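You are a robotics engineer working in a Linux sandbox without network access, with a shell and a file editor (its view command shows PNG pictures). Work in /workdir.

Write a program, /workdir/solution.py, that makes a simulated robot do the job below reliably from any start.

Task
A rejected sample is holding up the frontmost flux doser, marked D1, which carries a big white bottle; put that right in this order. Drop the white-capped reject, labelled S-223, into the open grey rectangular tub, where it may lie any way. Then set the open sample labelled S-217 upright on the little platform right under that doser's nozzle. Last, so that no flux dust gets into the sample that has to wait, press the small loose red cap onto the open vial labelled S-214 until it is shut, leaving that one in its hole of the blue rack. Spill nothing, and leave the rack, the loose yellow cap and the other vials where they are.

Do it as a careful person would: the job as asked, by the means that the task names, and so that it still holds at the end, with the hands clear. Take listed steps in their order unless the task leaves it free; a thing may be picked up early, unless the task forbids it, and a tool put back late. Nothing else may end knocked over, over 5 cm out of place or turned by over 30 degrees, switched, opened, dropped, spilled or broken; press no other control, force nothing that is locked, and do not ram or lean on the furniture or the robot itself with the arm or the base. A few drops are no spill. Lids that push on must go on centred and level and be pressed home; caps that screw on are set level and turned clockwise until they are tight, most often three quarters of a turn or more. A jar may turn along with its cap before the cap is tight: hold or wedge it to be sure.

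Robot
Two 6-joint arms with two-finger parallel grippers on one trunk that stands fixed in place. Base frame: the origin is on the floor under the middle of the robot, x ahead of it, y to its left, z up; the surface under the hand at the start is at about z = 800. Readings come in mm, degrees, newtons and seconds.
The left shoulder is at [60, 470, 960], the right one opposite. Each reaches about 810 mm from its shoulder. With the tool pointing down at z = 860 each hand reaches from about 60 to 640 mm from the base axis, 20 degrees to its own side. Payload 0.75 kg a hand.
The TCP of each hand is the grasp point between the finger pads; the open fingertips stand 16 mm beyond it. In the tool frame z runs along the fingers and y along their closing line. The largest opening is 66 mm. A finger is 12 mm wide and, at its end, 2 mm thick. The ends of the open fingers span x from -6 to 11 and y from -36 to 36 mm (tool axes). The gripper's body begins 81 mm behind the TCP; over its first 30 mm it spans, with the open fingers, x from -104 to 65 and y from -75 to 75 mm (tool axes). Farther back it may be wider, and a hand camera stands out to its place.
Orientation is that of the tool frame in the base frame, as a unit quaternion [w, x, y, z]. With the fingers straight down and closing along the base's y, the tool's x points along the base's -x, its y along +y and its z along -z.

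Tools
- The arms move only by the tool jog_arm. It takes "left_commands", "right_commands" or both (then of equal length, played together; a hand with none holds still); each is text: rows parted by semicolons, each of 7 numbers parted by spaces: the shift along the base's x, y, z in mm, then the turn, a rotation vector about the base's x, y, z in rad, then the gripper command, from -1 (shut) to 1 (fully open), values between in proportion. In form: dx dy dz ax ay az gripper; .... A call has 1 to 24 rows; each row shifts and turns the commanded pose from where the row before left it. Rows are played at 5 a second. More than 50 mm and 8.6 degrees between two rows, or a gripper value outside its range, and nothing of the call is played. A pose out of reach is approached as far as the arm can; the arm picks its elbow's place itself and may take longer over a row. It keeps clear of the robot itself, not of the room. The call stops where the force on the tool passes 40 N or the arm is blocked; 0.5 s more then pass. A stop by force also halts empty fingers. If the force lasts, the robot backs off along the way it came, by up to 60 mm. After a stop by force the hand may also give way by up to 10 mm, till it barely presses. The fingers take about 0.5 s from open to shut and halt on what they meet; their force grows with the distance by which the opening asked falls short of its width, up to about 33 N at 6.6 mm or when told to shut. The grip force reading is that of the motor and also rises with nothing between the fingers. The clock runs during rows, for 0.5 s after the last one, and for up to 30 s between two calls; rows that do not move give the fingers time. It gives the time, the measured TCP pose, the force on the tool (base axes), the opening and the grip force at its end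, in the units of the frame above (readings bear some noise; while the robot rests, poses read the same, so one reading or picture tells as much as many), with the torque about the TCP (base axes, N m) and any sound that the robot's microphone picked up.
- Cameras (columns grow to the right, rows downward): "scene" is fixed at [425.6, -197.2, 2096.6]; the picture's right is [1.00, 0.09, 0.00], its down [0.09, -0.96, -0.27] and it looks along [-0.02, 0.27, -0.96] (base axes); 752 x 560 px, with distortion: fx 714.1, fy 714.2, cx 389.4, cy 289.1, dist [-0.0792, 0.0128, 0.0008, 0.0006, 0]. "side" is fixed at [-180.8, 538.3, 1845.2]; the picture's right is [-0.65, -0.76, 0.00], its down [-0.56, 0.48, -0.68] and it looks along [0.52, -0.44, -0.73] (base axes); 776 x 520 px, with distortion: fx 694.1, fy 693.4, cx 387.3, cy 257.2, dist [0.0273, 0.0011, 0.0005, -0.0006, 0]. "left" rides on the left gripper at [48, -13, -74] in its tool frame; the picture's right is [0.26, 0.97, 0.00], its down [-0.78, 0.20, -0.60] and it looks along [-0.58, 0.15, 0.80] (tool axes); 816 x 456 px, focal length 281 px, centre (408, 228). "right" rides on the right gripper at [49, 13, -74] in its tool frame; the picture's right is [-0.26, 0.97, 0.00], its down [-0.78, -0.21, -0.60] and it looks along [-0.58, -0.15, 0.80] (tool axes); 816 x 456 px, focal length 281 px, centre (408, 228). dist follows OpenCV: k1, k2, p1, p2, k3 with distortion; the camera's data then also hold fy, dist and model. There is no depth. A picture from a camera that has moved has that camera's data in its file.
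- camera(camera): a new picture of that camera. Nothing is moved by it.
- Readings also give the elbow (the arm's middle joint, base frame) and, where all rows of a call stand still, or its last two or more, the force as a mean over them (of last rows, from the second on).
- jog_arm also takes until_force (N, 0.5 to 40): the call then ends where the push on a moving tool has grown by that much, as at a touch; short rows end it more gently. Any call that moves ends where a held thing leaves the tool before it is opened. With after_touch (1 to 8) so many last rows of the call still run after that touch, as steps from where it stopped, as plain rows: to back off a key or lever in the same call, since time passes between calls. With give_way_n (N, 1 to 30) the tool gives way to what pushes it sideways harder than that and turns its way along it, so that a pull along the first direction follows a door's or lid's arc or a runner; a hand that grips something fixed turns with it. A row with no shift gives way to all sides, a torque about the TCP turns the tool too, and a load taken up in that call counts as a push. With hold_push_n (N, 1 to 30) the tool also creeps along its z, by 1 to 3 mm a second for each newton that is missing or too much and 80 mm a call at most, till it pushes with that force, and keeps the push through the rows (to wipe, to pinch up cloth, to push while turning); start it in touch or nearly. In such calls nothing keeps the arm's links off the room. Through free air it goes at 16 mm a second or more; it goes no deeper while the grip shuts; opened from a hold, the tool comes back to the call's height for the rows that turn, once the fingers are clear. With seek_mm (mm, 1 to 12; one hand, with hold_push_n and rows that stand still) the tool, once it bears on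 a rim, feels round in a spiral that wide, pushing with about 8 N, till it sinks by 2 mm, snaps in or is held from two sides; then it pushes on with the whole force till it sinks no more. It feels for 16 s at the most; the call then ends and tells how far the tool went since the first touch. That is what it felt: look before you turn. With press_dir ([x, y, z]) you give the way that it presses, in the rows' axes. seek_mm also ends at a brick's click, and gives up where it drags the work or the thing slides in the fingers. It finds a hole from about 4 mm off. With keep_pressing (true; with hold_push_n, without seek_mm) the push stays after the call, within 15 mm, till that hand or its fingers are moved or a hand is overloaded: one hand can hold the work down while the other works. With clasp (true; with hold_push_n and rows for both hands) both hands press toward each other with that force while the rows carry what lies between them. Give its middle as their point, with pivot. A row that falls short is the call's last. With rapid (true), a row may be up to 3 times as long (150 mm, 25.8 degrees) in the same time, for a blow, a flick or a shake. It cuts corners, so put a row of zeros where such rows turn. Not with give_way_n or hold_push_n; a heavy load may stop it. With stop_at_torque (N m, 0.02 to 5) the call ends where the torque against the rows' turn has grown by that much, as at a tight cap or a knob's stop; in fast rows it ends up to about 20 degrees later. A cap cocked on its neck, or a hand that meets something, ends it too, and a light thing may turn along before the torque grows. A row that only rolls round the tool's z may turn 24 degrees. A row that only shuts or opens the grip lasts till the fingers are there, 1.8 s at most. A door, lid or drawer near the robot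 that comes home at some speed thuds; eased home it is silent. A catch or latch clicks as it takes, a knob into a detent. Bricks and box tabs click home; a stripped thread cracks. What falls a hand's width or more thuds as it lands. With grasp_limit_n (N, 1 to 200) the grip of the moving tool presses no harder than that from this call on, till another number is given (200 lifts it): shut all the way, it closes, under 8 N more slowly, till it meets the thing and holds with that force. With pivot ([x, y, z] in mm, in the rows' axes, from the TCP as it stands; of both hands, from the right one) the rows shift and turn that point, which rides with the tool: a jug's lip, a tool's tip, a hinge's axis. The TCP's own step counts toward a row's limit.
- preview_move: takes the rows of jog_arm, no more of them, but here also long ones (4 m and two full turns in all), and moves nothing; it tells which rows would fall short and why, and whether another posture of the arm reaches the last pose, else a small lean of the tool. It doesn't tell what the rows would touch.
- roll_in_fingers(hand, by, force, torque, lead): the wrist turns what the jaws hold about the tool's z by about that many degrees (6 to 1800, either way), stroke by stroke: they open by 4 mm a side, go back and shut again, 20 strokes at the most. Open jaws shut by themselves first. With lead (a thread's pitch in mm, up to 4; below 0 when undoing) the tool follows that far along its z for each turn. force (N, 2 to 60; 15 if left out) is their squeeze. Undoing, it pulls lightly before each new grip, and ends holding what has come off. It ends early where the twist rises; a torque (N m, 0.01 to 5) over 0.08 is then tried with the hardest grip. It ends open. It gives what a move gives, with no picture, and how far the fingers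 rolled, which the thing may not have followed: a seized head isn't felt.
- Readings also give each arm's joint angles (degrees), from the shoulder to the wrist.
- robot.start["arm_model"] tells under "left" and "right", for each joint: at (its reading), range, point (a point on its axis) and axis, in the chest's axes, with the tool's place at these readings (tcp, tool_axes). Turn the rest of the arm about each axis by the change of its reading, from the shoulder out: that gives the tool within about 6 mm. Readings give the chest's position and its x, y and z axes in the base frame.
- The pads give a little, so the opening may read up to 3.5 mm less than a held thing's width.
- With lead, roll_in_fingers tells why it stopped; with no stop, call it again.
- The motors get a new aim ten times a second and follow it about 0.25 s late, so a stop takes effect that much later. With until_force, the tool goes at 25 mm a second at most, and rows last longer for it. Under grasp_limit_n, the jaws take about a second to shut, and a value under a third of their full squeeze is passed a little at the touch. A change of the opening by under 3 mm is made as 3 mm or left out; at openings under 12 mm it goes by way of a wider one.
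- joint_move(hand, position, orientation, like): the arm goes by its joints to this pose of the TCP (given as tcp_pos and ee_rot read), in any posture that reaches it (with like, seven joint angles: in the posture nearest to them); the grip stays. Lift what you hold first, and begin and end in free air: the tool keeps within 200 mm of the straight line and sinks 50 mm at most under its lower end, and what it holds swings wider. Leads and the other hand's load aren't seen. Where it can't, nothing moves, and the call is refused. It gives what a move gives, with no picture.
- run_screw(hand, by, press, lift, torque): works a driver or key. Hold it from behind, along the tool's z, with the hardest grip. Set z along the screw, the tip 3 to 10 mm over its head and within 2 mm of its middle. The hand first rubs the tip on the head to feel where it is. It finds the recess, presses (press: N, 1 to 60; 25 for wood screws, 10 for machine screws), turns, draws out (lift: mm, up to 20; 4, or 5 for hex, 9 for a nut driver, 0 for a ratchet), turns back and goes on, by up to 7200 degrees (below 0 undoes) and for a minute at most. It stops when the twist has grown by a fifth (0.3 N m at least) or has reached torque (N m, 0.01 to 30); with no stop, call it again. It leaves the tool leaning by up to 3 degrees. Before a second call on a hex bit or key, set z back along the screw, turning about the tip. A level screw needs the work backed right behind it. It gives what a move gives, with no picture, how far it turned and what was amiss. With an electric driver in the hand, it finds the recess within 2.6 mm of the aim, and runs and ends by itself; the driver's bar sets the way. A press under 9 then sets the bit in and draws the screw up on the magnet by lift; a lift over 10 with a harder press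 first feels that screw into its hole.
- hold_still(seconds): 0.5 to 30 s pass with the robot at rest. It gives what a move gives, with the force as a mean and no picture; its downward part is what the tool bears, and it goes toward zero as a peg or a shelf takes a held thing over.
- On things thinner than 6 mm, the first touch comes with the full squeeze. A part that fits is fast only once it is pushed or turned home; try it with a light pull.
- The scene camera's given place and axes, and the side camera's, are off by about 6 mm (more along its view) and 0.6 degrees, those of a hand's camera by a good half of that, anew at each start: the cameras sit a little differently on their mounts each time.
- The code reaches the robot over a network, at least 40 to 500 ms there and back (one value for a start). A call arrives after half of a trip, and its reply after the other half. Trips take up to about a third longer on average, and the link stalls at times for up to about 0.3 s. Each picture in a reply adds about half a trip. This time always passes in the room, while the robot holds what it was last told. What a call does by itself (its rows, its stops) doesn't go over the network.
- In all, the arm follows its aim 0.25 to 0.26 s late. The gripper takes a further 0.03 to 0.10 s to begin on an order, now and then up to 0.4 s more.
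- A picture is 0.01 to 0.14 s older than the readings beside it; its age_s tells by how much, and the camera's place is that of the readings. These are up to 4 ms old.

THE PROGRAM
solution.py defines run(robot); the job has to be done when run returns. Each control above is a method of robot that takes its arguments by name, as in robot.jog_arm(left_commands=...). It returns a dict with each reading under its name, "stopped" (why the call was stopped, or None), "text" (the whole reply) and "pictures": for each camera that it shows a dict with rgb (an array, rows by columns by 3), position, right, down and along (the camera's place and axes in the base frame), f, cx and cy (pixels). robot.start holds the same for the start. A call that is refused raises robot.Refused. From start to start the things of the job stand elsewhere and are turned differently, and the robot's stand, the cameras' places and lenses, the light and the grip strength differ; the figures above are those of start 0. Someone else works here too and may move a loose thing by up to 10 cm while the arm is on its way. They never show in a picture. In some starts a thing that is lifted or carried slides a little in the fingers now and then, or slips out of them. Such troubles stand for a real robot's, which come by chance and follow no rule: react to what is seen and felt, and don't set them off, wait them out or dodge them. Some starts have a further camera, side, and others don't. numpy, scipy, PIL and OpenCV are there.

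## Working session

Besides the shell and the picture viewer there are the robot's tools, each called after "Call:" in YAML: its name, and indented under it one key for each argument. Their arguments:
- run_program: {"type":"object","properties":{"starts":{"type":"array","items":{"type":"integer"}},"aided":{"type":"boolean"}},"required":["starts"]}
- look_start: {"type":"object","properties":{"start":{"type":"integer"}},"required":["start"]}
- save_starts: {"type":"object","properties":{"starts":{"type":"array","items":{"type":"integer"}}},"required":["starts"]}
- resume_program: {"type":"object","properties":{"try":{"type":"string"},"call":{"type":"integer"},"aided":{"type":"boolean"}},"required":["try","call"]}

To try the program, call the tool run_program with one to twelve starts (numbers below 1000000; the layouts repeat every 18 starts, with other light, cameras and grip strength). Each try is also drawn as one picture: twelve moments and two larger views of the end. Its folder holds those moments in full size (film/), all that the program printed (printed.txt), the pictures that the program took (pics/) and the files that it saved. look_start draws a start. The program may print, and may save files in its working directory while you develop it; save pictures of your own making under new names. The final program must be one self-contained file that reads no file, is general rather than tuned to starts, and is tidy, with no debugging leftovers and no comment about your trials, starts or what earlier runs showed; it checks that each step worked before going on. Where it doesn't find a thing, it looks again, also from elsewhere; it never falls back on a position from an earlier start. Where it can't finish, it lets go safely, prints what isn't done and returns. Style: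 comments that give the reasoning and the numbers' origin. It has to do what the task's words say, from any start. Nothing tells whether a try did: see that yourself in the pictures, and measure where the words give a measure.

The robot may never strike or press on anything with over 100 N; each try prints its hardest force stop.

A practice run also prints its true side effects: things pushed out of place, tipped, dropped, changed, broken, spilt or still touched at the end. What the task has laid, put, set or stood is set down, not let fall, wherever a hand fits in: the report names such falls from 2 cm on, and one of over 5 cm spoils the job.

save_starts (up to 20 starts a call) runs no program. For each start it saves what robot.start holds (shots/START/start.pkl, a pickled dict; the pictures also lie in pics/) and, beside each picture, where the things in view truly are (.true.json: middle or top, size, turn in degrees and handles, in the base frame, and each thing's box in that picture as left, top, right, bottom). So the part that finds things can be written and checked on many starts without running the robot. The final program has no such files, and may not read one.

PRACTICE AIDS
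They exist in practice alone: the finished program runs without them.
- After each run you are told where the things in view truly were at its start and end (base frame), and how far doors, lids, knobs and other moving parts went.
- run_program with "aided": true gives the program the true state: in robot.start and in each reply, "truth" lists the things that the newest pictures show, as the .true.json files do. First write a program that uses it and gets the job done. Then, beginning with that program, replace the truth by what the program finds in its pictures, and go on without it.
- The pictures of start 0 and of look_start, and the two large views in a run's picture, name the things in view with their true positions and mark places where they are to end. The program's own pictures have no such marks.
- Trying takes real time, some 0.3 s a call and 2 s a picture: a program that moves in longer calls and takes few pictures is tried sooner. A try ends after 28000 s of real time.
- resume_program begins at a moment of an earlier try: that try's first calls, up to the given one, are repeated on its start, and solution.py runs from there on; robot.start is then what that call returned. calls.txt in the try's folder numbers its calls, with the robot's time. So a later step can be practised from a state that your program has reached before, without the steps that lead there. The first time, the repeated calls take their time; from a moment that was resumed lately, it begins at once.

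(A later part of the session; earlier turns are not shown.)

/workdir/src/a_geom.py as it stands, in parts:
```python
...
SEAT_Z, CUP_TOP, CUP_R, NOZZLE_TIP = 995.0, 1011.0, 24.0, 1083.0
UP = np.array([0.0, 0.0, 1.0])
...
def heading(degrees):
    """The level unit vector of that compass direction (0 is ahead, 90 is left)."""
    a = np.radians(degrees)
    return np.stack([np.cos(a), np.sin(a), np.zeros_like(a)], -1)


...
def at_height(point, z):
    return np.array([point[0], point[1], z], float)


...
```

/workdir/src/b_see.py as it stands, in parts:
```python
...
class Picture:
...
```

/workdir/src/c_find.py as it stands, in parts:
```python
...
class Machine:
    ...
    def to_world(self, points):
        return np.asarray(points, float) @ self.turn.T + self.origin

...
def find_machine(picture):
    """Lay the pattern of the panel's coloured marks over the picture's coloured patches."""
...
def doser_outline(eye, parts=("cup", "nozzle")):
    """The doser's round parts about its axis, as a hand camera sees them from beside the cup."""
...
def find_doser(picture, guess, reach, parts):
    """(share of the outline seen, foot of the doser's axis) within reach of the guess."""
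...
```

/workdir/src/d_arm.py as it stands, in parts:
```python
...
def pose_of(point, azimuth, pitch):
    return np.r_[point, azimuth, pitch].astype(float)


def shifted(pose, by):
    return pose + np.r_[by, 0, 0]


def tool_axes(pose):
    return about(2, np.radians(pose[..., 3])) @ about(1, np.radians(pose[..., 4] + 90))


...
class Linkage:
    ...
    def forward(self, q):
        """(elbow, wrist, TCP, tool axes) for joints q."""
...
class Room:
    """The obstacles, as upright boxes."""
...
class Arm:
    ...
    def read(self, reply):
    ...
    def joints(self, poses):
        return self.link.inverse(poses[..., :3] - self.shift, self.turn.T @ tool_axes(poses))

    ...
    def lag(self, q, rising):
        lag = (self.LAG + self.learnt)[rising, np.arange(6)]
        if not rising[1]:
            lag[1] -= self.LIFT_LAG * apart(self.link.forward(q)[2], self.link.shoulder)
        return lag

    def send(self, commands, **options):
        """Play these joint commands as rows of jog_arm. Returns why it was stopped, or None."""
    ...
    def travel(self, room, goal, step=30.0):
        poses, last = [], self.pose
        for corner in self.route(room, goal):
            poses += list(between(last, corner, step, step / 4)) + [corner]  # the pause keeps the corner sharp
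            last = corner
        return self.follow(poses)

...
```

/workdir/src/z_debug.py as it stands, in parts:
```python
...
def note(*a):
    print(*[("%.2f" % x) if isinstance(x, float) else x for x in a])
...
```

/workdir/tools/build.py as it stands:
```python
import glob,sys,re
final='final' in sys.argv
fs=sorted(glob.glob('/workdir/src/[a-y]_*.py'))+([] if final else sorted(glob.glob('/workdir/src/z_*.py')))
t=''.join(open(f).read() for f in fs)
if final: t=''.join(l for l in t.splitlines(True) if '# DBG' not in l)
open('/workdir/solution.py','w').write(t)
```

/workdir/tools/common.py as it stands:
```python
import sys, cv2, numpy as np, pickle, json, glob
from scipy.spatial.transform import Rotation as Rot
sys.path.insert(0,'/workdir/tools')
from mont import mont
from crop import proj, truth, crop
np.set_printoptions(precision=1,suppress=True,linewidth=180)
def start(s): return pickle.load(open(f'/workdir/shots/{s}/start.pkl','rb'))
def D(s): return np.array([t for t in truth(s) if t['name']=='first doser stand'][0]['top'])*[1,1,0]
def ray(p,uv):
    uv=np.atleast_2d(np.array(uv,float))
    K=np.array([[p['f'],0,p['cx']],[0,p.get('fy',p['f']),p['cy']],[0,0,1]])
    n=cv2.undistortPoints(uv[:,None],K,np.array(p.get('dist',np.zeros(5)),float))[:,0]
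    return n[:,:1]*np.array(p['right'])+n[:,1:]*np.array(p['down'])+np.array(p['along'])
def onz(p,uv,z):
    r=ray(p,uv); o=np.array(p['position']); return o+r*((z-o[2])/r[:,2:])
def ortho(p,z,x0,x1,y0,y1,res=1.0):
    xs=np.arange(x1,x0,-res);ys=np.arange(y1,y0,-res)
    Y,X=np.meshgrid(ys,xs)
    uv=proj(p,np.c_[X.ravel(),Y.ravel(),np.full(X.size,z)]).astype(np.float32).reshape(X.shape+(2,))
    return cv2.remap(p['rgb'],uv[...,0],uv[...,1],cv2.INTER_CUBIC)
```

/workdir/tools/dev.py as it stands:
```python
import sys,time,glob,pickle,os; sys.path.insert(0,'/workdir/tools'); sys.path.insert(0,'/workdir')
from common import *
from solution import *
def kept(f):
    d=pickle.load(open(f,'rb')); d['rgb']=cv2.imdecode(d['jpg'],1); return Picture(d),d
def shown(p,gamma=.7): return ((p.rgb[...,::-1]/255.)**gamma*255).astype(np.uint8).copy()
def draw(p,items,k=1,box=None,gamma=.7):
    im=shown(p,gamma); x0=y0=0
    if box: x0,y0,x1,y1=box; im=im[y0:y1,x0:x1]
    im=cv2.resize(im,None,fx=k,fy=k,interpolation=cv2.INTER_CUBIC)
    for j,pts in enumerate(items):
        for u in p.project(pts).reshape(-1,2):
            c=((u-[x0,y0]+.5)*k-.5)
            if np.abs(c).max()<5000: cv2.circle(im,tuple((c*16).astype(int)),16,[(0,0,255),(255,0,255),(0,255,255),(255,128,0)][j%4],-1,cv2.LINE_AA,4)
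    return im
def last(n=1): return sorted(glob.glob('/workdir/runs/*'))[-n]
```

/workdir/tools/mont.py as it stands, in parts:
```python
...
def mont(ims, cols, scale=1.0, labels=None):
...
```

```bash
cd /workdir && python3 - <<'E'
import re
for l in open('runs/007_start9/printed.txt'):
    if l.startswith('j '): print(l.strip())
    elif l.startswith('['): print(l[:110],'...',l[l.rfind('}}')+1:][-260:] if '}}' in l else l[-260:])
E
```

```text
j 0 0 moved [ 0.01  0.37 -0.81 -0.16  0.45  0.65] lag [ 0.44 -0.01 -1.07 -0.26 -0.21  0.4 ]
j 0 0 moved [ 0.02  0.   -0.01 -0.   -0.01  0.01] lag [ 0.43 -0.01 -1.06 -0.26 -0.19  0.39]
j 0 0 moved [0. 0. 0. 0. 0. 0.] lag [ 0.43 -0.01 -1.06 -0.26 -0.19  0.39]
j 4 0.10 moved [ 0.02  0.   -0.01 -0.   -0.01  0.01] lag [ 0.41 -0.01 -1.06 -0.26 -0.08  0.38]
j 4 0.10 moved [ 0.05 -0.02  0.1  -0.02 -0.15  0.08] lag [ 0.36  0.01 -1.15 -0.24  0.17  0.3 ]
j 4 0.10 moved [ 0.02 -0.06  0.13  0.02 -0.04 -0.06] lag [ 0.34  0.07 -1.28 -0.26  0.31  0.36]
j 4 0.10 moved [-0.01  0.06 -0.05  0.04  0.09 -0.14] lag [ 0.35  0.02 -1.23 -0.3   0.33  0.5 ]
j 4 0.10 moved [-0.01  0.12 -0.12  0.08  0.28  0.15] lag [ 0.36 -0.1  -1.11 -0.39  0.14  0.35]
j 4 0.10 moved [ 0.02 -0.   -0.03 -0.01 -0.    0.04] lag [ 0.34 -0.1  -1.08 -0.38  0.25  0.3 ]
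j 4 0.10 moved [ 0.02  0.13 -0.31 -0.1   0.31  0.08] lag [ 0.32 -0.23 -0.77 -0.27  0.04  0.23]
j 4 0.10 moved [ 0.03  0.09 -0.04  0.04  0.05  0.01] lag [ 0.3  -0.31 -0.73 -0.32  0.09  0.21]
j 4 0.10 moved [ 0.02 -0.01  0.02  0.   -0.02  0.  ] lag [ 0.27 -0.3  -0.75 -0.32  0.21  0.21]
j 4 0.10 moved [ 0.04  0.01 -0.   -0.07 -0.01 -0.21] lag [ 0.24 -0.31 -0.74 -0.25  0.32  0.43]
j 4 -0.10 moved [-0.    0.07 -0.05  0.03  0.09  0.03] lag [ 0.24 -0.38 -0.69 -0.28  0.13  0.4 ]
j 4 -0.10 moved [ 0.01 -0.06  0.16  0.05 -0.11 -0.01] lag [ 0.23 -0.33 -0.85 -0.34  0.14  0.4 ]
j 4 -0.10 moved [ 0.    0.01  0.03  0.01 -0.01 -0.03] lag [ 0.23 -0.33 -0.87 -0.35  0.05  0.44]
j 4 -0.10 moved [ 0.01  0.02 -0.04 -0.   -0.    0.02] lag [ 0.22 -0.35 -0.84 -0.34 -0.05  0.42]
j 4 -0.10 moved [ 0.   -0.   -0.01 -0.01  0.01  0.02] lag [ 0.22 -0.35 -0.82 -0.34 -0.15  0.4 ]
j 4 -0.10 moved [ 0.    0.07 -0.14 -0.04  0.08 -0.02] lag [ 0.22 -0.42 -0.69 -0.29 -0.34  0.42]
j 4 -0.10 moved [-0.01  0.02  0.02  0.07 -0.28 -0.11] lag [ 0.22 -0.44 -0.7  -0.37 -0.16  0.53]
j 4 -0.10 moved [ 0.02 -0.04  0.13  0.05 -0.11 -0.01] lag [ 0.21 -0.4  -0.84 -0.42 -0.15  0.53]
j 4 -0.10 moved [ 0.    0.    0.01  0.01 -0.01 -0.02] lag [ 0.21 -0.41 -0.85 -0.43 -0.24  0.55]
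j 4 -0.10 moved [ 0.01 -0.03  0.07  0.03 -0.08  0.05] lag [ 0.2  -0.38 -0.92 -0.46 -0.26  0.5 ]
j 4 -0.10 moved [ 0.01  0.05 -0.26 -0.13  0.04  0.26] lag [ 0.18 -0.42 -0.66 -0.33 -0.4   0.24]
j 4 -0.10 moved [-0.01  0.05 -0.07  0.06  0.04 -0.03] lag [ 0.19 -0.47 -0.59 -0.39 -0.54  0.27]
j 4 -0.10 moved [ 0.04 -0.09  0.14  0.01 -0.49 -0.04] lag [ 0.16 -0.38 -0.74 -0.4  -0.14  0.31]
j 4 -0.10 moved [-0.01  0.1  -0.13  0.02  0.11  0.07] lag [ 0.17 -0.49 -0.61 -0.42 -0.35  0.23]
j 3 0.10 moved [ 0.03 -0.06  0.07 -0.12 -0.1  -0.  ] lag [ 0.14 -0.43 -0.68 -0.2  -0.25  0.24]
j 3 0.10 moved [-0.01  0.1  -0.14  0.02  0.11  0.09] lag [ 0.14 -0.52 -0.54 -0.11 -0.36  0.15]
j 3 0.10 moved [ 0.01  0.   -0.03 -0.05 -0.08  0.16] lag [ 0.13 -0.53 -0.51  0.04 -0.28 -0.02]
j 3 0.10 moved [-0.01 -0.08  0.26  0.47 -0.09 -0.43] lag [ 0.15 -0.44 -0.77 -0.34 -0.2   0.41]
j 3 0.10 moved [ 0.01  0.03 -0.07 -0.11  0.03  0.09] lag [ 0.14 -0.47 -0.7  -0.13 -0.23  0.32]
j 3 0.10 moved [ 0.01  0.02 -0.02  0.   -0.01  0.  ] lag [ 0.13 -0.5  -0.68 -0.03 -0.22  0.32]
j 3 0.10 moved [0. 0. 0. 0. 0. 0.] lag [ 0.13 -0.5  -0.68  0.07 -0.22  0.32]
j 3 0.10 moved [-0.    0.07 -0.11  0.51  0.03  0.06] lag [ 0.13 -0.57 -0.57 -0.33 -0.26  0.26]
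j 3 0.10 moved [-0.01 -0.02  0.1   0.12 -0.04 -0.13] lag [ 0.14 -0.54 -0.67 -0.35 -0.21  0.39]
j 3 0.10 moved [-0.   -0.04  0.06  0.03 -0.07  0.06] lag [ 0.14 -0.51 -0.73 -0.28 -0.15  0.33]
j 3 -0.10 moved [ 0.   -0.02  0.13  0.04 -0.04 -0.11] lag [ 0.14 -0.49 -0.86 -0.42 -0.11  0.44]
j 3 -0.10 moved [-0.04  0.11 -0.15 -0.01  0.2  -0.  ] lag [ 0.18 -0.6  -0.71 -0.51 -0.31  0.44]
j 3 -0.10 moved [ 0.01  0.02 -0.02  0.   -0.01  0.  ] lag [ 0.17 -0.62 -0.68 -0.61 -0.31  0.44]
j 3 -0.10 moved [ 0.01 -0.06  0.02 -0.32  0.01  0.06] lag [ 0.17 -0.56 -0.7  -0.39 -0.31  0.38]
j 3 -0.10 moved [ 0.01  0.02 -0.04 -0.   -0.    0.02] lag [ 0.16 -0.58 -0.67 -0.49 -0.31  0.36]
j 3 -0.10 moved [-0.01  0.03 -0.05 -0.03  0.08 -0.07] lag [ 0.17 -0.62 -0.61 -0.56 -0.39  0.43]
j 3 -0.10 moved [ 0.01 -0.1   0.22  0.03 -0.2  -0.08] lag [ 0.16 -0.51 -0.83 -0.69 -0.19  0.51]
j 3 -0.10 moved [-0.    0.05 -0.09 -0.03  0.08 -0.05] lag [ 0.16 -0.57 -0.74 -0.75 -0.27  0.56]
j 3 -0.10 moved [-0.01  0.02  0.08  0.05 -0.09 -0.01] lag [ 0.17 -0.59 -0.82 -0.91 -0.18  0.57]
j 3 -0.10 moved [-0.02  0.05 -0.11 -0.65  0.05  0.27] lag [ 0.19 -0.63 -0.71 -0.36 -0.23  0.3 ]
j 3 -0.10 moved [-0.    0.05 -0.1  -0.04  0.08 -0.03] lag [ 0.19 -0.68 -0.6  -0.42 -0.31  0.33]
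j 3 -0.10 moved [ 0.02 -0.09  0.14  0.01 -0.18 -0.01] lag [ 0.18 -0.59 -0.75 -0.53 -0.13  0.35]
j 3 -0.10 moved [-0.02  0.13 -0.22 -0.02  0.2   0.05] lag [ 0.19 -0.72 -0.53 -0.6  -0.33  0.29]
j 3 -0.10 moved [ 0.02 -0.06  0.07 -0.02 -0.11 -0.05] lag [ 0.17 -0.66 -0.6  -0.68 -0.22  0.34]
j 2 0.10 moved [-0.01  0.02 -0.01  0.    0.01 -0.01] lag [ 0.18 -0.68 -0.48 -0.68 -0.22  0.35]
j 2 0.10 moved [ 0.    0.    0.01  0.01 -0.01 -0.02] lag [ 0.18 -0.68 -0.4  -0.69 -0.22  0.37]
j 2 0.10 moved [-0.01  0.08 -0.1   0.02  0.11  0.07] lag [ 0.2  -0.76 -0.19 -0.71 -0.33  0.3 ]
j 2 0.10 moved [ 0.01  0.    0.15 -0.28 -0.06  0.14] lag [ 0.19 -0.76 -0.24 -0.42 -0.27  0.16]
j 2 0.10 moved [ 0.01 -0.01  0.02 -0.06 -0.03  0.04] lag [ 0.18 -0.75 -0.16 -0.36 -0.24  0.11]
j 2 0.10 moved [ 0.    0.01 -0.04 -0.1   0.03  0.08] lag [ 0.18 -0.76 -0.02 -0.26 -0.27  0.04]
j 2 0.10 moved [-0.    0.06  0.07  0.07  0.05 -0.08] lag [ 0.18 -0.81  0.   -0.33 -0.32  0.11]
j 2 0.10 moved [-0.03 -0.02  0.32  0.02  0.04 -0.19] lag [ 0.21 -0.79 -0.21 -0.35 -0.36  0.31]
j 2 0.10 moved [ 0.01 -0.03  0.16  0.04 -0.06 -0.13] lag [ 0.2  -0.76 -0.28 -0.4  -0.3   0.44]
j 2 0.10 moved [ 0.01 -0.05  0.41 -0.15 -0.09 -0.02] lag [ 0.19 -0.72 -0.59 -0.24 -0.21  0.46]
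j 2 -0.10 moved [-0.03  0.    0.25  0.09 -0.11  0.01] lag [ 0.21 -0.72 -0.94 -0.33 -0.09  0.45]
j 2 -0.10 moved [0. 0. 0. 0. 0. 0.] lag [ 0.21 -0.72 -1.04 -0.33 -0.09  0.45]
j 2 -0.10 moved [-0.    0.03 -0.07 -0.01  0.02  0.04] lag [ 0.21 -0.75 -1.06 -0.32 -0.11  0.41]
j 2 -0.10 moved [ 0.   -0.01 -0.02 -0.01  0.01  0.03] lag [ 0.21 -0.74 -1.14 -0.31 -0.12  0.38]
j 2 -0.10 moved [ 0.   -0.03  0.04  0.04 -0.07 -0.1 ] lag [ 0.21 -0.71 -1.28 -0.35 -0.05  0.48]
j 2 -0.10 moved [ 0.    0.12 -0.73  0.01  0.15  0.32] lag [ 0.21 -0.83 -0.64 -0.35 -0.2   0.16]
j 2 -0.10 moved [ 0.04 -0.13  0.16 -0.06 -0.22  0.06] lag [ 0.18 -0.7  -0.9  -0.3   0.02  0.1 ]
j 2 -0.10 moved [-0.03  0.14 -0.22  0.04  0.23 -0.01] lag [ 0.2  -0.84 -0.78 -0.34 -0.21  0.11]
j 2 -0.10 moved [ 0.02 -0.08  0.07 -0.1  -0.12  0.01] lag [ 0.19 -0.76 -0.95 -0.24 -0.09  0.1 ]
j 2 -0.10 moved [-0.05 -0.   -0.42  0.11  0.06  0.01] lag [ 0.24 -0.76 -0.63 -0.35 -0.15  0.09]
j 2 -0.10 moved [ 0.01  0.01 -0.06 -0.02  0.01  0.05] lag [ 0.23 -0.77 -0.67 -0.33 -0.16  0.04]
j 2 -0.10 moved [ 0.01 -0.08  0.1  -0.02 -0.11 -0.07] lag [ 0.22 -0.69 -0.88 -0.31 -0.04  0.11]
j 2 -0.10 moved [-0.01  0.15 -0.25 -0.03  0.2   0.07] lag [ 0.23 -0.84 -0.72 -0.29 -0.24  0.04]
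j 2 -0.10 moved [0. 0. 0. 0. 0. 0.] lag [ 0.23 -0.84 -0.82 -0.29 -0.24  0.04]
j 1 0.10 moved [ 0.   -0.   -0.01 -0.01  0.01  0.02] lag [ 0.23 -0.74 -0.81 -0.28 -0.25  0.02]
j 1 0.10 moved [ 0.02 -0.06  0.07 -0.02 -0.11 -0.05] lag [ 0.21 -0.58 -0.88 -0.25 -0.14  0.08]
j 1 0.10 moved [ 0.01  0.15 -0.26 -0.06  0.09  0.03] lag [ 0.2  -0.62 -0.62 -0.2  -0.22  0.04]
j 1 0.10 moved [ 0.01 -0.12  0.24  0.08 -0.26 -0.27] lag [ 0.19 -0.4  -0.86 -0.28  0.04  0.31]
j 1 0.10 moved [ 0.02 -0.02 -0.09  0.01 -0.1   0.29] lag [ 0.17 -0.28 -0.77 -0.28  0.13  0.03]
j 1 -2.40 moved [ 0.02  0.14 -0.42  0.06  0.29  0.06] lag [ 0.15 -2.82 -0.35 -0.34 -0.15 -0.04]
j 1 -0.10 moved [ 0.04 -0.16 -0.01  0.05 -0.17 -0.02] lag [ 0.11 -2.77 -0.34 -0.39  0.02 -0.01]
j 1 -0.10 moved [ 0.   -0.21 -0.2  -0.05  0.17  0.09] lag [ 0.11 -2.66 -0.14 -0.34 -0.15 -0.11]
j 1 -0.10 moved [ 0.01 -0.16  0.27  0.12 -0.22 -0.12] lag [ 0.1  -2.59 -0.4  -0.47  0.08  0.01]
j 1 -0.10 moved [-0.01  0.06 -0.27 -0.09  0.14  0.13] lag [ 0.1  -2.75 -0.13 -0.37 -0.07 -0.12]
j 1 -0.10 moved [ 0.01 -0.11  0.09 -0.04 -0.09 -0.02] lag [ 0.1  -2.74 -0.21 -0.34  0.02 -0.09]
j 1 -0.10 moved [-0.02 -0.27 -0.    0.02  0.07  0.02] lag [ 0.11 -2.58 -0.21 -0.36 -0.05 -0.11]
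j 1 -0.10 moved [-0.   -0.19  0.17  0.02  0.01 -0.26] lag [ 0.11 -2.49 -0.38 -0.38 -0.06  0.14]
j 1 -0.10 moved [ 0.   -0.19  0.12  0.01 -0.05 -0.04] lag [ 0.11 -2.4  -0.51 -0.4  -0.01  0.18]
j 1 -0.10 moved [ 0.01 -0.22  0.19  0.04 -0.05 -0.15] lag [ 0.1  -2.28 -0.7  -0.43  0.05  0.33]
j 1 -0.10 moved [ 0.   -0.04  0.05  0.   -0.01 -0.01] lag [ 0.1  -2.34 -0.75 -0.44  0.05  0.34]
j 0 0.10 moved [-0.02  0.03 -0.15 -0.13  0.24  0.13] lag [ 0.22 -2.38 -0.6  -0.31 -0.19  0.22]
j 0 0.10 moved [ 0.03 -0.11  0.14 -0.02 -0.13 -0.07] lag [ 0.29 -2.26 -0.74 -0.29 -0.06  0.29]
j 0 0.10 moved [ 0.1  -0.03  0.12  0.19 -0.13 -0.16] lag [ 0.29 -2.24 -0.87 -0.49  0.08  0.45]
j 0 0.10 moved [ 0.07 -0.15  0.1  -0.18 -0.03  0.18] lag [ 0.33 -2.09 -0.96 -0.31  0.11  0.27]
j 0 0.10 moved [ 0.08 -0.11  0.21  0.17 -0.05 -0.25] lag [ 0.35 -1.97 -1.17 -0.48  0.16  0.52]
j 0 0.10 moved [ 0.15  0.07 -0.21  0.01  0.14  0.03] lag [ 0.3  -2.04 -0.96 -0.48  0.02  0.49]
j 0 0.10 moved [ 0.13 -0.09  0.12 -0.01 -0.07 -0.07] lag [ 0.27 -1.96 -1.08 -0.47  0.09  0.56]
j 0 0.10 moved [ 0.06 -0.04  0.03 -0.   -0.05  0.03] lag [ 0.31 -1.92 -1.11 -0.47  0.14  0.53]
j 0 0.10 moved [ 0.13  0.09 -0.19  0.01 -0.01  0.01] lag [ 0.28 -2.   -0.92 -0.48  0.15  0.52]
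j 0 0.10 moved [ 0.1  -0.01 -0.03  0.08  0.19  0.23] lag [ 0.28 -1.99 -0.9  -0.56 -0.04  0.29]
j 0 -0.10 moved [ 0.01  0.02 -0.13 -0.13  0.06  0.16] lag [ 0.17 -2.01 -0.77 -0.43 -0.1   0.12]
j 0 -0.10 moved [ 0.03 -0.12  0.16  0.08 -0.16 -0.13] lag [ 0.04 -1.89 -0.93 -0.5   0.06  0.25]
j 0 -0.10 moved [-0.01 -0.05 -0.05 -0.06 -0.05  0.04] lag [-0.05 -1.84 -0.88 -0.44  0.1   0.21]
j 0 -0.10 moved [-0.14 -0.08 -0.2   0.09  0.07 -0.12] lag [-0.   -1.76 -0.68 -0.53  0.03  0.33]
j 0 -0.10 moved [-0.09  0.08 -0.27 -0.06  0.15  0.16] lag [-0.01 -1.84 -0.41 -0.47 -0.12  0.17]
j 0 -0.10 moved [-0.05 -0.02  0.55  0.03 -0.19 -0.36] lag [-0.06 -1.82 -0.96 -0.5   0.07  0.53]
j 0 -0.10 moved [-0.02 -0.01 -0.02 -0.01  0.02  0.02] lag [-0.15 -1.81 -0.94 -0.49  0.04  0.5 ]
j 0 -0.10 moved [-0.18 -0.   -0.07 -0.05  0.1  -0.04] lag [-0.07 -1.81 -0.87 -0.44 -0.06  0.55]
j 0 -0.10 moved [-0.19 -0.03  0.02  0.09  0.   -0.09] lag [ 0.02 -1.78 -0.89 -0.53 -0.06  0.63]
j 0 -0.10 moved [-0.16 -0.09  0.14  0.01 -0.02 -0.08] lag [ 0.08 -1.69 -1.04 -0.53 -0.04  0.71]
j 0 -0.10 moved [-0.09  0.09 -0.25 -0.12  0.12  0.18] lag [ 0.07 -1.78 -0.78 -0.42 -0.16  0.53]
j 0 -0.10 moved [-0.04 -0.09  0.14  0.01 -0.13 -0.03] lag [ 0.01 -1.68 -0.92 -0.42 -0.02  0.56]
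j 0 -0.10 moved [-0.05  0.09 -0.16 -0.02  0.07  0.05] lag [-0.04 -1.77 -0.76 -0.4  -0.1   0.51]
j 0 -0.10 moved [-0.08 -0.15  0.26  0.12 -0.14 -0.16] lag [-0.05 -1.63 -1.02 -0.53  0.04  0.67]
[262. 191. 842. -10.  22.] [ -85.45   35.61  131.01   98.87   65.27 -165.73] {'stopped': None, 'left hand woul ... } left hand would fall short: row 1 (row 1: the arm would meet the robot's body; short by 19.0 mm and 3.0 degrees; no clear posture reaches the last pose from here; it does with the tool turned by [3.0, 15.0, 0.0] degrees about the base axes)

[297. 185. 842. -10.  22.] [ -77.8    36.27  128.73  105.71   63.1  -164.42] {'stopped': None, 'every row is i ... } every row is in reach

[297. 185. 842. -25.  22.] [ -71.49   34.12  136.99  130.43   62.05 -172.72] {'stopped': None, 'every row is i ... } every row is in reach

[297. 185. 842. -40.  22.] [ -60.16   33.22  142.26  159.13   63.77 -178.26] {'stopped': None, 'left hand woul ... } left hand would fall short: row 1 (row 1: joint 6 at its end (1 is at the shoulder); short by 11.0 mm and 3.0 degrees; another posture of the arm reaches the last pose)

[297. 185. 842.   5.  22.] [ -80.1    39.6   118.76   86.01   67.83 -156.63] {'stopped': None, 'every row is i ... } every row is in reach

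[297. 185. 842. -10.  30.] [ -75.34   30.92  128.33  101.55   53.45 -156.38] {'stopped': None, 'every row is i ... } every row is in reach
```

```bash
cd /workdir && cat > src/y_main.py <<'E'


def run(robot):
    np.set_printoptions(precision=1)
    a = Arm(robot,'left')
    def preview(goals):
        p0,r0=a.link.forward(a.command)[2:]; rows=[]
        for g in goals:
            v=np.r_[g[:3]-p0,Rotation.from_matrix(tool_axes(g)@r0.T).as_rotvec()]; p0,r0=g[:3],tool_axes(g)
            rows.append(' '.join('%.4f'%x for x in v)+' 1')
        return robot.preview_move(left_commands=';'.join(rows))['text']
    out=[]
    for az in (0,40):
      for wy in (20,140,260):
        for wx in (40,80,110,140,170,200,240):
            t=np.array([wx,wy,0])+heading(az)*185
            def ok(z):
                s=preview([pose_of([300,250,1050],az,40),pose_of(at_height(t,980),az,22),pose_of(at_height(t,z),az,22)])
                return 'every row' in s,s
            lo,hi=810,930
            o,s=ok(lo)
            if o: hi=lo
            else:
                for _ in range(5):
                    mid=(lo+hi)/2; o,s2=ok(mid)
                    if o: hi=mid
                    else: lo=mid; s=s2
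            note(az,wx,wy,'minz',float(hi),np.degrees(a.joints(pose_of(at_height(t,hi),az,22))),s[27:100].strip())
E
python3 tools/build.py
```

```text
(no output)
```

Call:
run_program:
  starts: [9]
  aided: true

```text
start 9: the program ran to its end; ended at 33 s after 162 calls; force stops 0; side effects: none; picture: runs/008_start9/film.png
truly, at the start (base frame, mm): rejected sample vial middle [706.0, 320.0, 1026.0], turned -90.0 degrees; reject tub middle [381.0, 31.0, 856.0], turned 42.0 degrees; sample vial middle [294.0, 177.0, 831.0], turned -43.0 degrees; first doser stand top [706.0, 320.0, 995.0], turned -90.0 degrees; sample vial middle [423.0, -172.0, 835.0], turned -90.0 degrees; front mixer cup middle [481.0, 433.0, 1206.0], turned to 0.0 degrees (shut 0.0, open 360.0); front mixer clamp middle [471.0, 434.0, 1268.0], turned to 0.0 degrees (shut 0.0, open 155.0); front clamp shoe middle [471.0, 453.0, 1273.0], slid to -0.0 (shut 0.0, open 4.0); jar lid middle [437.0, -475.0, 859.0], turned -90.0 degrees; jar lid middle [437.0, -390.0, 859.0], turned -90.0 degrees; limestone jar middle [437.0, -475.0, 831.0], turned -90.0 degrees; iron ore jar middle [437.0, -390.0, 831.0], turned -90.0 degrees; vial cap middle [423.0, -256.0, 865.0], turned -90.0 degrees; vial cap middle [350.0, -300.0, 804.0], turned -90.0 degrees; dosed sample vial middle [423.0, -256.0, 835.0], turned -90.0 degrees; sample spoon middle [472.0, -565.0, 807.0], turned 0.0 degrees
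truly, at the end (base frame, mm): rejected sample vial middle [706.0, 320.0, 1026.0], turned -90.0 degrees; reject tub middle [381.0, 31.0, 856.0], turned 42.0 degrees; sample vial middle [294.0, 177.0, 831.0], turned -43.0 degrees; first doser stand top [706.0, 320.0, 995.0], turned -90.0 degrees; sample vial middle [423.0, -172.0, 835.0], turned -90.0 degrees; front mixer cup middle [481.0, 433.0, 1206.0], turned to 0.0 degrees (shut 0.0, open 360.0); front mixer clamp middle [471.0, 434.0, 1268.0], turned to 0.0 degrees (shut 0.0, open 155.0); front clamp shoe middle [471.0, 453.0, 1273.0], slid to -0.0 (shut 0.0, open 4.0); jar lid middle [437.0, -475.0, 859.0], turned -90.0 degrees; jar lid middle [437.0, -390.0, 859.0], turned -90.0 degrees; limestone jar middle [437.0, -475.0, 831.0], turned -90.0 degrees; iron ore jar middle [437.0, -390.0, 831.0], turned -90.0 degrees; vial cap middle [423.0, -256.0, 865.0], turned -90.0 degrees; vial cap middle [350.0, -300.0, 804.0], turned -90.0 degrees; dosed sample vial middle [423.0, -256.0, 835.0], turned -90.0 degrees; sample spoon middle [472.0, -565.0, 807.0], turned 0.0 degrees
truly, parts that move: front mixer cup turns from 0 (shut) to 360 (open) degrees: 0 at the start, 0 to 0 on the way, 0 at the end; front mixer clamp turns from 0 (shut) to 155 (open) degrees: 0 at the start, 0 to 0 on the way, 0 at the end; front clamp shoe slides from 0 (shut) to 4 (open) mm: -0 at the start, -0 to -0 on the way, -0 at the end
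ort by 4.0 mm and 0
0 170 260 minz 810.00 [ -62.4   43.1  131.6  115.6   65.6 -174.8] 
0 200 260 minz 810.00 [ -56.3   43.5  128.5  120.6   63.7 -172.6] 
0 240 260 minz 810.00 [ -49.4   44.5  123.6  126.1   60.6 -169.6] 
40 40 20 minz 862.50 [ -92.6   51.5   83.8   43.9  100.1 -148.2] row 3 (row 3: the arm would meet the robot's body; short by 4.0 mm and 0
40 80 20 minz 862.50 [ -87.5   51.5   83.8   47.9   97.5 -145.7] row 3 (row 3: the arm would meet the robot's body; short by 4.0 mm and 0
40 110 20 minz 855.00 [ -83.7   52.8   83.    50.8   95.1 -144.4] row 3 (row 3: the arm would meet the robot's body; short by 5.0 mm and 0
40 140 20 minz 817.50 [ -79.9   58.6   80.6   53.5   91.1 -145.5] row 3 (row 3: the arm would meet the robot's body; short by 7.0 mm and 0
40 170 20 minz 810.00 [ -76.3   60.4   78.5   56.2   89.3 -143.9] 
40 200 20 minz 810.00 [ -72.7   61.5   76.1   58.8   88.  -141.5] 
40 240 20 minz 810.00 [ -68.2   63.3   71.9   61.9   86.5 -137.9] 
40 40 140 minz 862.50 [ -93.5   37.9  113.7   42.3   88.5 -159.8] row 3 (row 3: the arm would meet the robot's body; short by 4.0 mm and 0
40 80 140 minz 862.50 [ -86.6   37.9  113.7   48.3   86.1 -157.5] row 3 (row 3: the arm would meet the robot's body; short by 4.0 mm and 0
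40 110 140 minz 855.00 [ -81.4   39.6  112.8   52.8   83.8 -156.6] row 3 (row 3: the arm would meet the robot's body; short by 5.0 mm and 0
40 140 140 minz 817.50 [ -76.4   46.9  110.3   57.7   79.3 -159.3] row 3 (row 3: the arm would meet the robot's body; short by 7.0 mm and 0
40 170 140 minz 810.00 [ -71.6   48.9  108.1   61.9   77.8 -158.2] 
40 200 140 minz 810.00 [ -67.    49.8  105.6   65.6   76.8 -155.9] 
40 240 140 minz 810.00 [ -61.4   51.2  101.5   69.8   75.6 -152.4] 
40 40 260 minz 907.50 [ -95.5   15.9  139.    40.6   86.6 -162.7] row 3 (row 3: the arm would meet the robot's body; short by 5.0 mm and 0
40 80 260 minz 877.50 [ -84.6   24.   139.2   51.3   78.1 -165.9] row 3 (row 3: the arm would meet the robot's body; short by 4.0 mm and 0
40 110 260 minz 855.00 [ -76.6   30.5  137.8   59.8   73.6 -169.1] row 3 (row 3: the arm would meet the robot's body; short by 4.0 mm and 0
40 140 260 minz 817.50 [ -69.2   40.9  134.4   69.1   69.6 -175.3] row 3 (row 3: the arm would meet the robot's body; short by 7.0 mm and 0
40 170 260 minz 810.00 [ -62.4   43.1  131.6   75.6   69.3 -174.4] 
40 200 260 minz 810.00 [ -56.3   43.5  128.5   80.5   69.1 -171.5] 
40 240 260 minz 810.00 [ -49.4   44.5  123.6   85.8   68.4 -167.1]
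```

View /workdir/start0/pics/000_side.png

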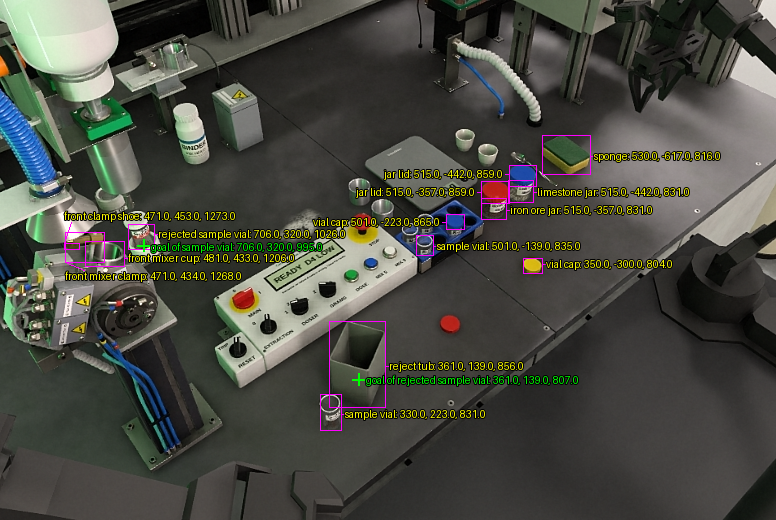

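```bash
cd /workdir && python3 - <<'E'
exec(open('/workdir/tools/dev.py').read())
ims=[];lab=[]
for t,parts in [('k006',('cup','nozzle','cap')),('k008',('cup','nozzle','cap')),('k010',('cup','nozzle')),('k011',('cup','nozzle'))]:
    f=glob.glob('runs/006_start9/'+t+'*')[0]
    p,d=kept(f); sh,pl=find_doser(p,d['origin'],8,parts)
    o=doser_outline(p.pos-pl,parts)
    print(t,sh,pl-d['origin'],p.pos-pl)
    ims.append(draw(p,[o.points+pl],2.2,(300,0,530,456))); lab.append(t)
cv2.imwrite('view/a.png',mont(ims,4,1,lab))
E
```

```text
k006 0.6678307056427002 [ 0.3  2.8 -0.4] [-117.9  -71.3 1017.1]
k008 0.4845025837421417 [1.2 1.  0.7] [ -76.7  -51.1 1011.7]
k010 0.3900749087333679 [-0.   0.  -0.6] [ -75.6  -49.2 1035.8]
k011 0.48371461033821106 [-3.4 -2.3  0.9] [-114.8  -68.1 1034.8]
```

View /workdir/view/a.png

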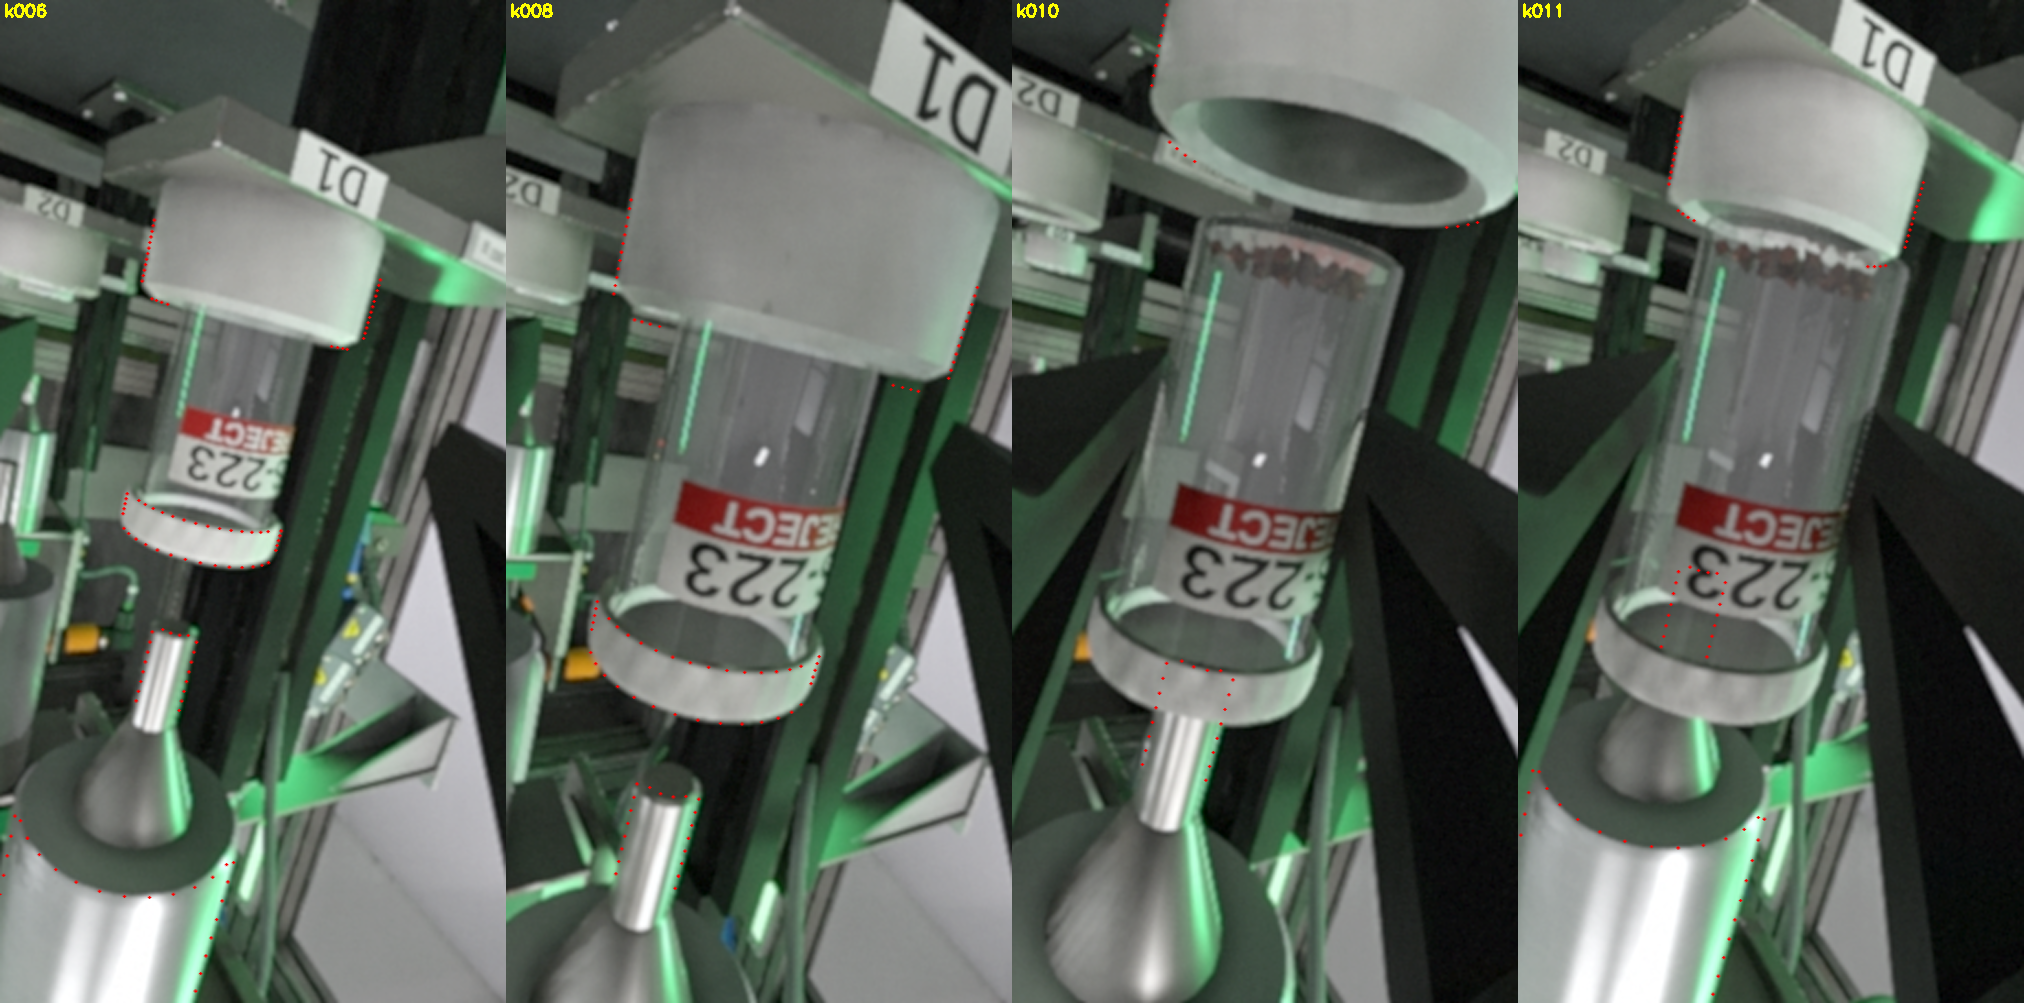

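```bash
cd /workdir && cat > src/y_main.py <<'E'


def run(robot):
    np.set_printoptions(precision=2)
    scene = Picture(robot.start["pictures"]["scene"])
    m = find_machine(scene); room = Room(m)
    rng=np.random.default_rng(1)
    def test(a,delta,profile,n=7):
        q0=a.joints(a.pose); E=[];L=[]
        rising=(np.array(delta)<0).astype(int)
        for k in range(n):
            q=q0+np.radians(rng.uniform(-.3,.3,6))
            away=q+np.radians(delta)
            la=a.lag(q,1-rising); lb=a.lag(q,rising); mid=lb.copy(); mid[1]=(la[1]+lb[1])/2
            cmds=[a.q+la,away+la,away+la,away+lb]+[q+np.radians(delta)*f+lb for f in profile]+[q+lb]*2+[q+mid]
            a.send(cmds)
            E.append(a.tcp-a.link.forward(q)[2]); L.append(np.degrees(a.q-q))
        E=np.array(E);L=np.array(L)
        note(a.hand,delta,profile,'\n   mean',E.mean(0),'sd',E.std(0),' joints mean',L.mean(0),'sd',L.std(0))
    a = Arm(robot,'left')
    az=25;P=22
    g=pose_of(m.to_world([0,0,SEAT_Z+38])-heading(az)*3,az,P)
    a.travel(room,shifted(g,-heading(az+15)*110+UP*10)+[0,0,0,10,0])
    b = Arm(robot,'right')
    b.travel(room,pose_of([420,-200,960],35,90))
    for arm in (a,b):
        for delta in ([1,-1,1.5,1.5,1.5,1.5],[-1,1,-1.5,-1.5,-1.5,-1.5]):
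            for profile in ([0],[.66,.33,0],[.7,.45,.25,.12,.04,0]):
                test(arm,delta,profile)
E
python3 tools/build.py
```

```text
(no output)
```

Call:
run_program:
  starts: [9]
  aided: true

```text
start 9: the program ran to its end; ended at 243 s after 86 calls; force stops 0; side effects: none; picture: runs/009_start9/film.png
truly, at the start (base frame, mm): rejected sample vial middle [706.0, 320.0, 1026.0], turned -90.0 degrees; reject tub middle [381.0, 31.0, 856.0], turned 42.0 degrees; sample vial middle [294.0, 177.0, 831.0], turned -43.0 degrees; first doser stand top [706.0, 320.0, 995.0], turned -90.0 degrees; sample vial middle [423.0, -172.0, 835.0], turned -90.0 degrees; front mixer cup middle [481.0, 433.0, 1206.0], turned to 0.0 degrees (shut 0.0, open 360.0); front mixer clamp middle [471.0, 434.0, 1268.0], turned to 0.0 degrees (shut 0.0, open 155.0); front clamp shoe middle [471.0, 453.0, 1273.0], slid to -0.0 (shut 0.0, open 4.0); jar lid middle [437.0, -475.0, 859.0], turned -90.0 degrees; jar lid middle [437.0, -390.0, 859.0], turned -90.0 degrees; limestone jar middle [437.0, -475.0, 831.0], turned -90.0 degrees; iron ore jar middle [437.0, -390.0, 831.0], turned -90.0 degrees; vial cap middle [423.0, -256.0, 865.0], turned -90.0 degrees; vial cap middle [350.0, -300.0, 804.0], turned -90.0 degrees; dosed sample vial middle [423.0, -256.0, 835.0], turned -90.0 degrees; sample spoon middle [472.0, -565.0, 807.0], turned 0.0 degrees
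truly, at the end (base frame, mm): rejected sample vial middle [706.0, 320.0, 1026.0], turned -90.0 degrees; reject tub middle [381.0, 31.0, 856.0], turned 42.0 degrees; sample vial middle [294.0, 177.0, 831.0], turned -43.0 degrees; first doser stand top [706.0, 320.0, 995.0], turned -90.0 degrees; sample vial middle [423.0, -172.0, 835.0], turned -90.0 degrees; vial cap middle [706.0, 320.0, 1056.0], turned -90.0 degrees; vial cap middle [423.0, -256.0, 865.0], turned -90.0 degrees; blank vial middle [465.0, -214.0, 835.0], turned -90.0 degrees; blank vial middle [465.0, -172.0, 835.0], turned -90.0 degrees; dosed sample vial middle [423.0, -256.0, 835.0], turned -90.0 degrees; small vial rack middle [444.0, -235.0, 821.0], turned -90.0 degrees; main switch middle [610.0, 210.0, 859.0], turned to 90.0 degrees (shut 0.0, open 90.0); vial cap middle [350.0, -300.0, 804.0], turned -90.0 degrees; rear mixer button middle [529.0, -74.0, 856.0], slid to -0.0 (shut 0.0, open 4.0); steel sample cup middle [572.0, -190.0, 820.0], turned -90.0 degrees; extraction switch middle [529.0, 210.0, 860.0], turned to 60.0 degrees (shut 0.0, open 60.0)
truly, parts that move: front mixer cup turns from 0 (shut) to 360 (open) degrees: 0 at the start, 0 to 0 on the way, 0 at the end; front mixer clamp turns from 0 (shut) to 155 (open) degrees: 0 at the start, 0 to 0 on the way, 0 at the end; front clamp shoe slides from 0 (shut) to 4 (open) mm: -0 at the start, -0 to -0 on the way, -0 at the end; main switch turns from 0 (shut) to 90 (open) degrees: 90 at the start, 90 to 90 on the way, 90 at the end; extraction switch turns from 0 (shut) to 60 (open) degrees: 60 at the start, 60 to 60 on the way, 60 at the end; reset switch turns from 0 (shut) to 60 (open) degrees: 60 at the start, 60 to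 60 on the way, 60 at the end; doser dial turns from 0 (shut) to 135 (open) degrees: 0 at the start, 0 to 0 on the way, 0 at the end; grams dial turns from 0 (shut) to 100 (open) degrees: 0 at the start, 0 to 0 on the way, 0 at the end
.  ] err [-2.5  -0.36 -1.1 ] lag [ 0.53  0.44 -2.   -0.31  0.29  0.84] [1 1 0 1 1 1] F [-16.   12.6  -2.2]
   follow right [ 420. -200.  960.   35.   90.] err [-2.7  0.6  4.1] lag [ 0.12  1.   -1.51  0.09  0.16 -0.43] [1 1 0 1 0 0] F [-12.1  -9.9  -2.5]
left [1, -1, 1.5, 1.5, 1.5, 1.5] [0] 
   mean [ 2.06 -3.92  0.38] sd [0.95 0.83 0.93]  joints mean [-0.18  0.59 -0.93  0.21 -0.2  -0.29] sd [0.08 0.3  0.38 0.09 0.2  0.16]
left [1, -1, 1.5, 1.5, 1.5, 1.5] [0.66, 0.33, 0] 
   mean [ 1.86 -3.81  0.81] sd [0.56 0.31 0.96]  joints mean [-0.19  0.5  -0.84  0.26 -0.22 -0.26] sd [0.05 0.15 0.33 0.1  0.17 0.23]
left [1, -1, 1.5, 1.5, 1.5, 1.5] [0.7, 0.45, 0.25, 0.12, 0.04, 0] 
   mean [ 2.39 -3.93  1.17] sd [0.51 0.53 0.61]  joints mean [-0.15  0.53 -0.96  0.22 -0.32 -0.16] sd [0.08 0.17 0.25 0.18 0.21 0.27]
left [-1, 1, -1.5, -1.5, -1.5, -1.5] [0] 
   mean [0.23 5.3  2.42] sd [0.78 1.51 2.03]  joints mean [ 0.4  -0.43  0.35  0.07  0.15  0.55] sd [0.17 0.15 0.29 0.13 0.23 0.2 ]
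left [-1, 1, -1.5, -1.5, -1.5, -1.5] [0.66, 0.33, 0] 
   mean [-0.1   3.59  2.84] sd [1.06 0.44 0.6 ]  joints mean [ 0.27 -0.43  0.23 -0.04  0.1   0.65] sd [0.06 0.28 0.41 0.15 0.07 0.19]
left [-1, 1, -1.5, -1.5, -1.5, -1.5] [0.7, 0.45, 0.25, 0.12, 0.04, 0] 
   mean [-1.31  3.78  3.81] sd [0.68 0.38 0.85]  joints mean [ 0.19 -0.63  0.4  -0.06  0.3   0.57] sd [0.07 0.1  0.24 0.16 0.25 0.27]
right [1, -1, 1.5, 1.5, 1.5, 1.5] [0] 
   mean [ 2.89  1.91 -0.44] sd [1.18 1.37 1.07]  joints mean [ 0.02  0.41 -0.54 -0.1  -0.28 -0.25] sd [0.12 0.26 0.29 0.12 0.18 0.2 ]
right [1, -1, 1.5, 1.5, 1.5, 1.5] [0.66, 0.33, 0] 
   mean [ 2.26  1.08 -0.51] sd [0.78 0.63 0.65]  joints mean [-0.03  0.3  -0.36 -0.06 -0.23 -0.3 ] sd [0.09 0.12 0.23 0.05 0.14 0.13]
right [1, -1, 1.5, 1.5, 1.5, 1.5] [0.7, 0.45, 0.25, 0.12, 0.04, 0] 
   mean [3.86 1.62 0.  ] sd [0.58 0.54 1.08]  joints mean [-0.12  0.54 -0.83 -0.01 -0.08 -0.3 ] sd [0.06 0.17 0.19 0.1  0.18 0.16]
right [-1, 1, -1.5, -1.5, -1.5, -1.5] [0] 
   mean [0.4  0.7  1.14] sd [0.8  0.98 1.51]  joints mean [-0.02 -0.03 -0.18  0.14  0.02  0.19] sd [0.12 0.22 0.25 0.06 0.23 0.14]
right [-1, 1, -1.5, -1.5, -1.5, -1.5] [0.66, 0.33, 0] 
   mean [0.16 0.49 0.56] sd [1.16 0.46 0.46]  joints mean [ 0.02 -0.11  0.06  0.05 -0.2   0.14] sd [0.1  0.17 0.24 0.05 0.08 0.1 ]
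right [-1, 1, -1.5, -1.5, -1.5, -1.5] [0.7, 0.45, 0.25, 0.12, 0.04, 0] 
   mean [-0.15  0.5   1.63] sd [0.57 0.57 0.5 ]  joints mean [ 0.03 -0.33  0.19  0.08 -0.3   0.18] sd [0.05 0.12 0.16 0.05 0.1  0.14]
```

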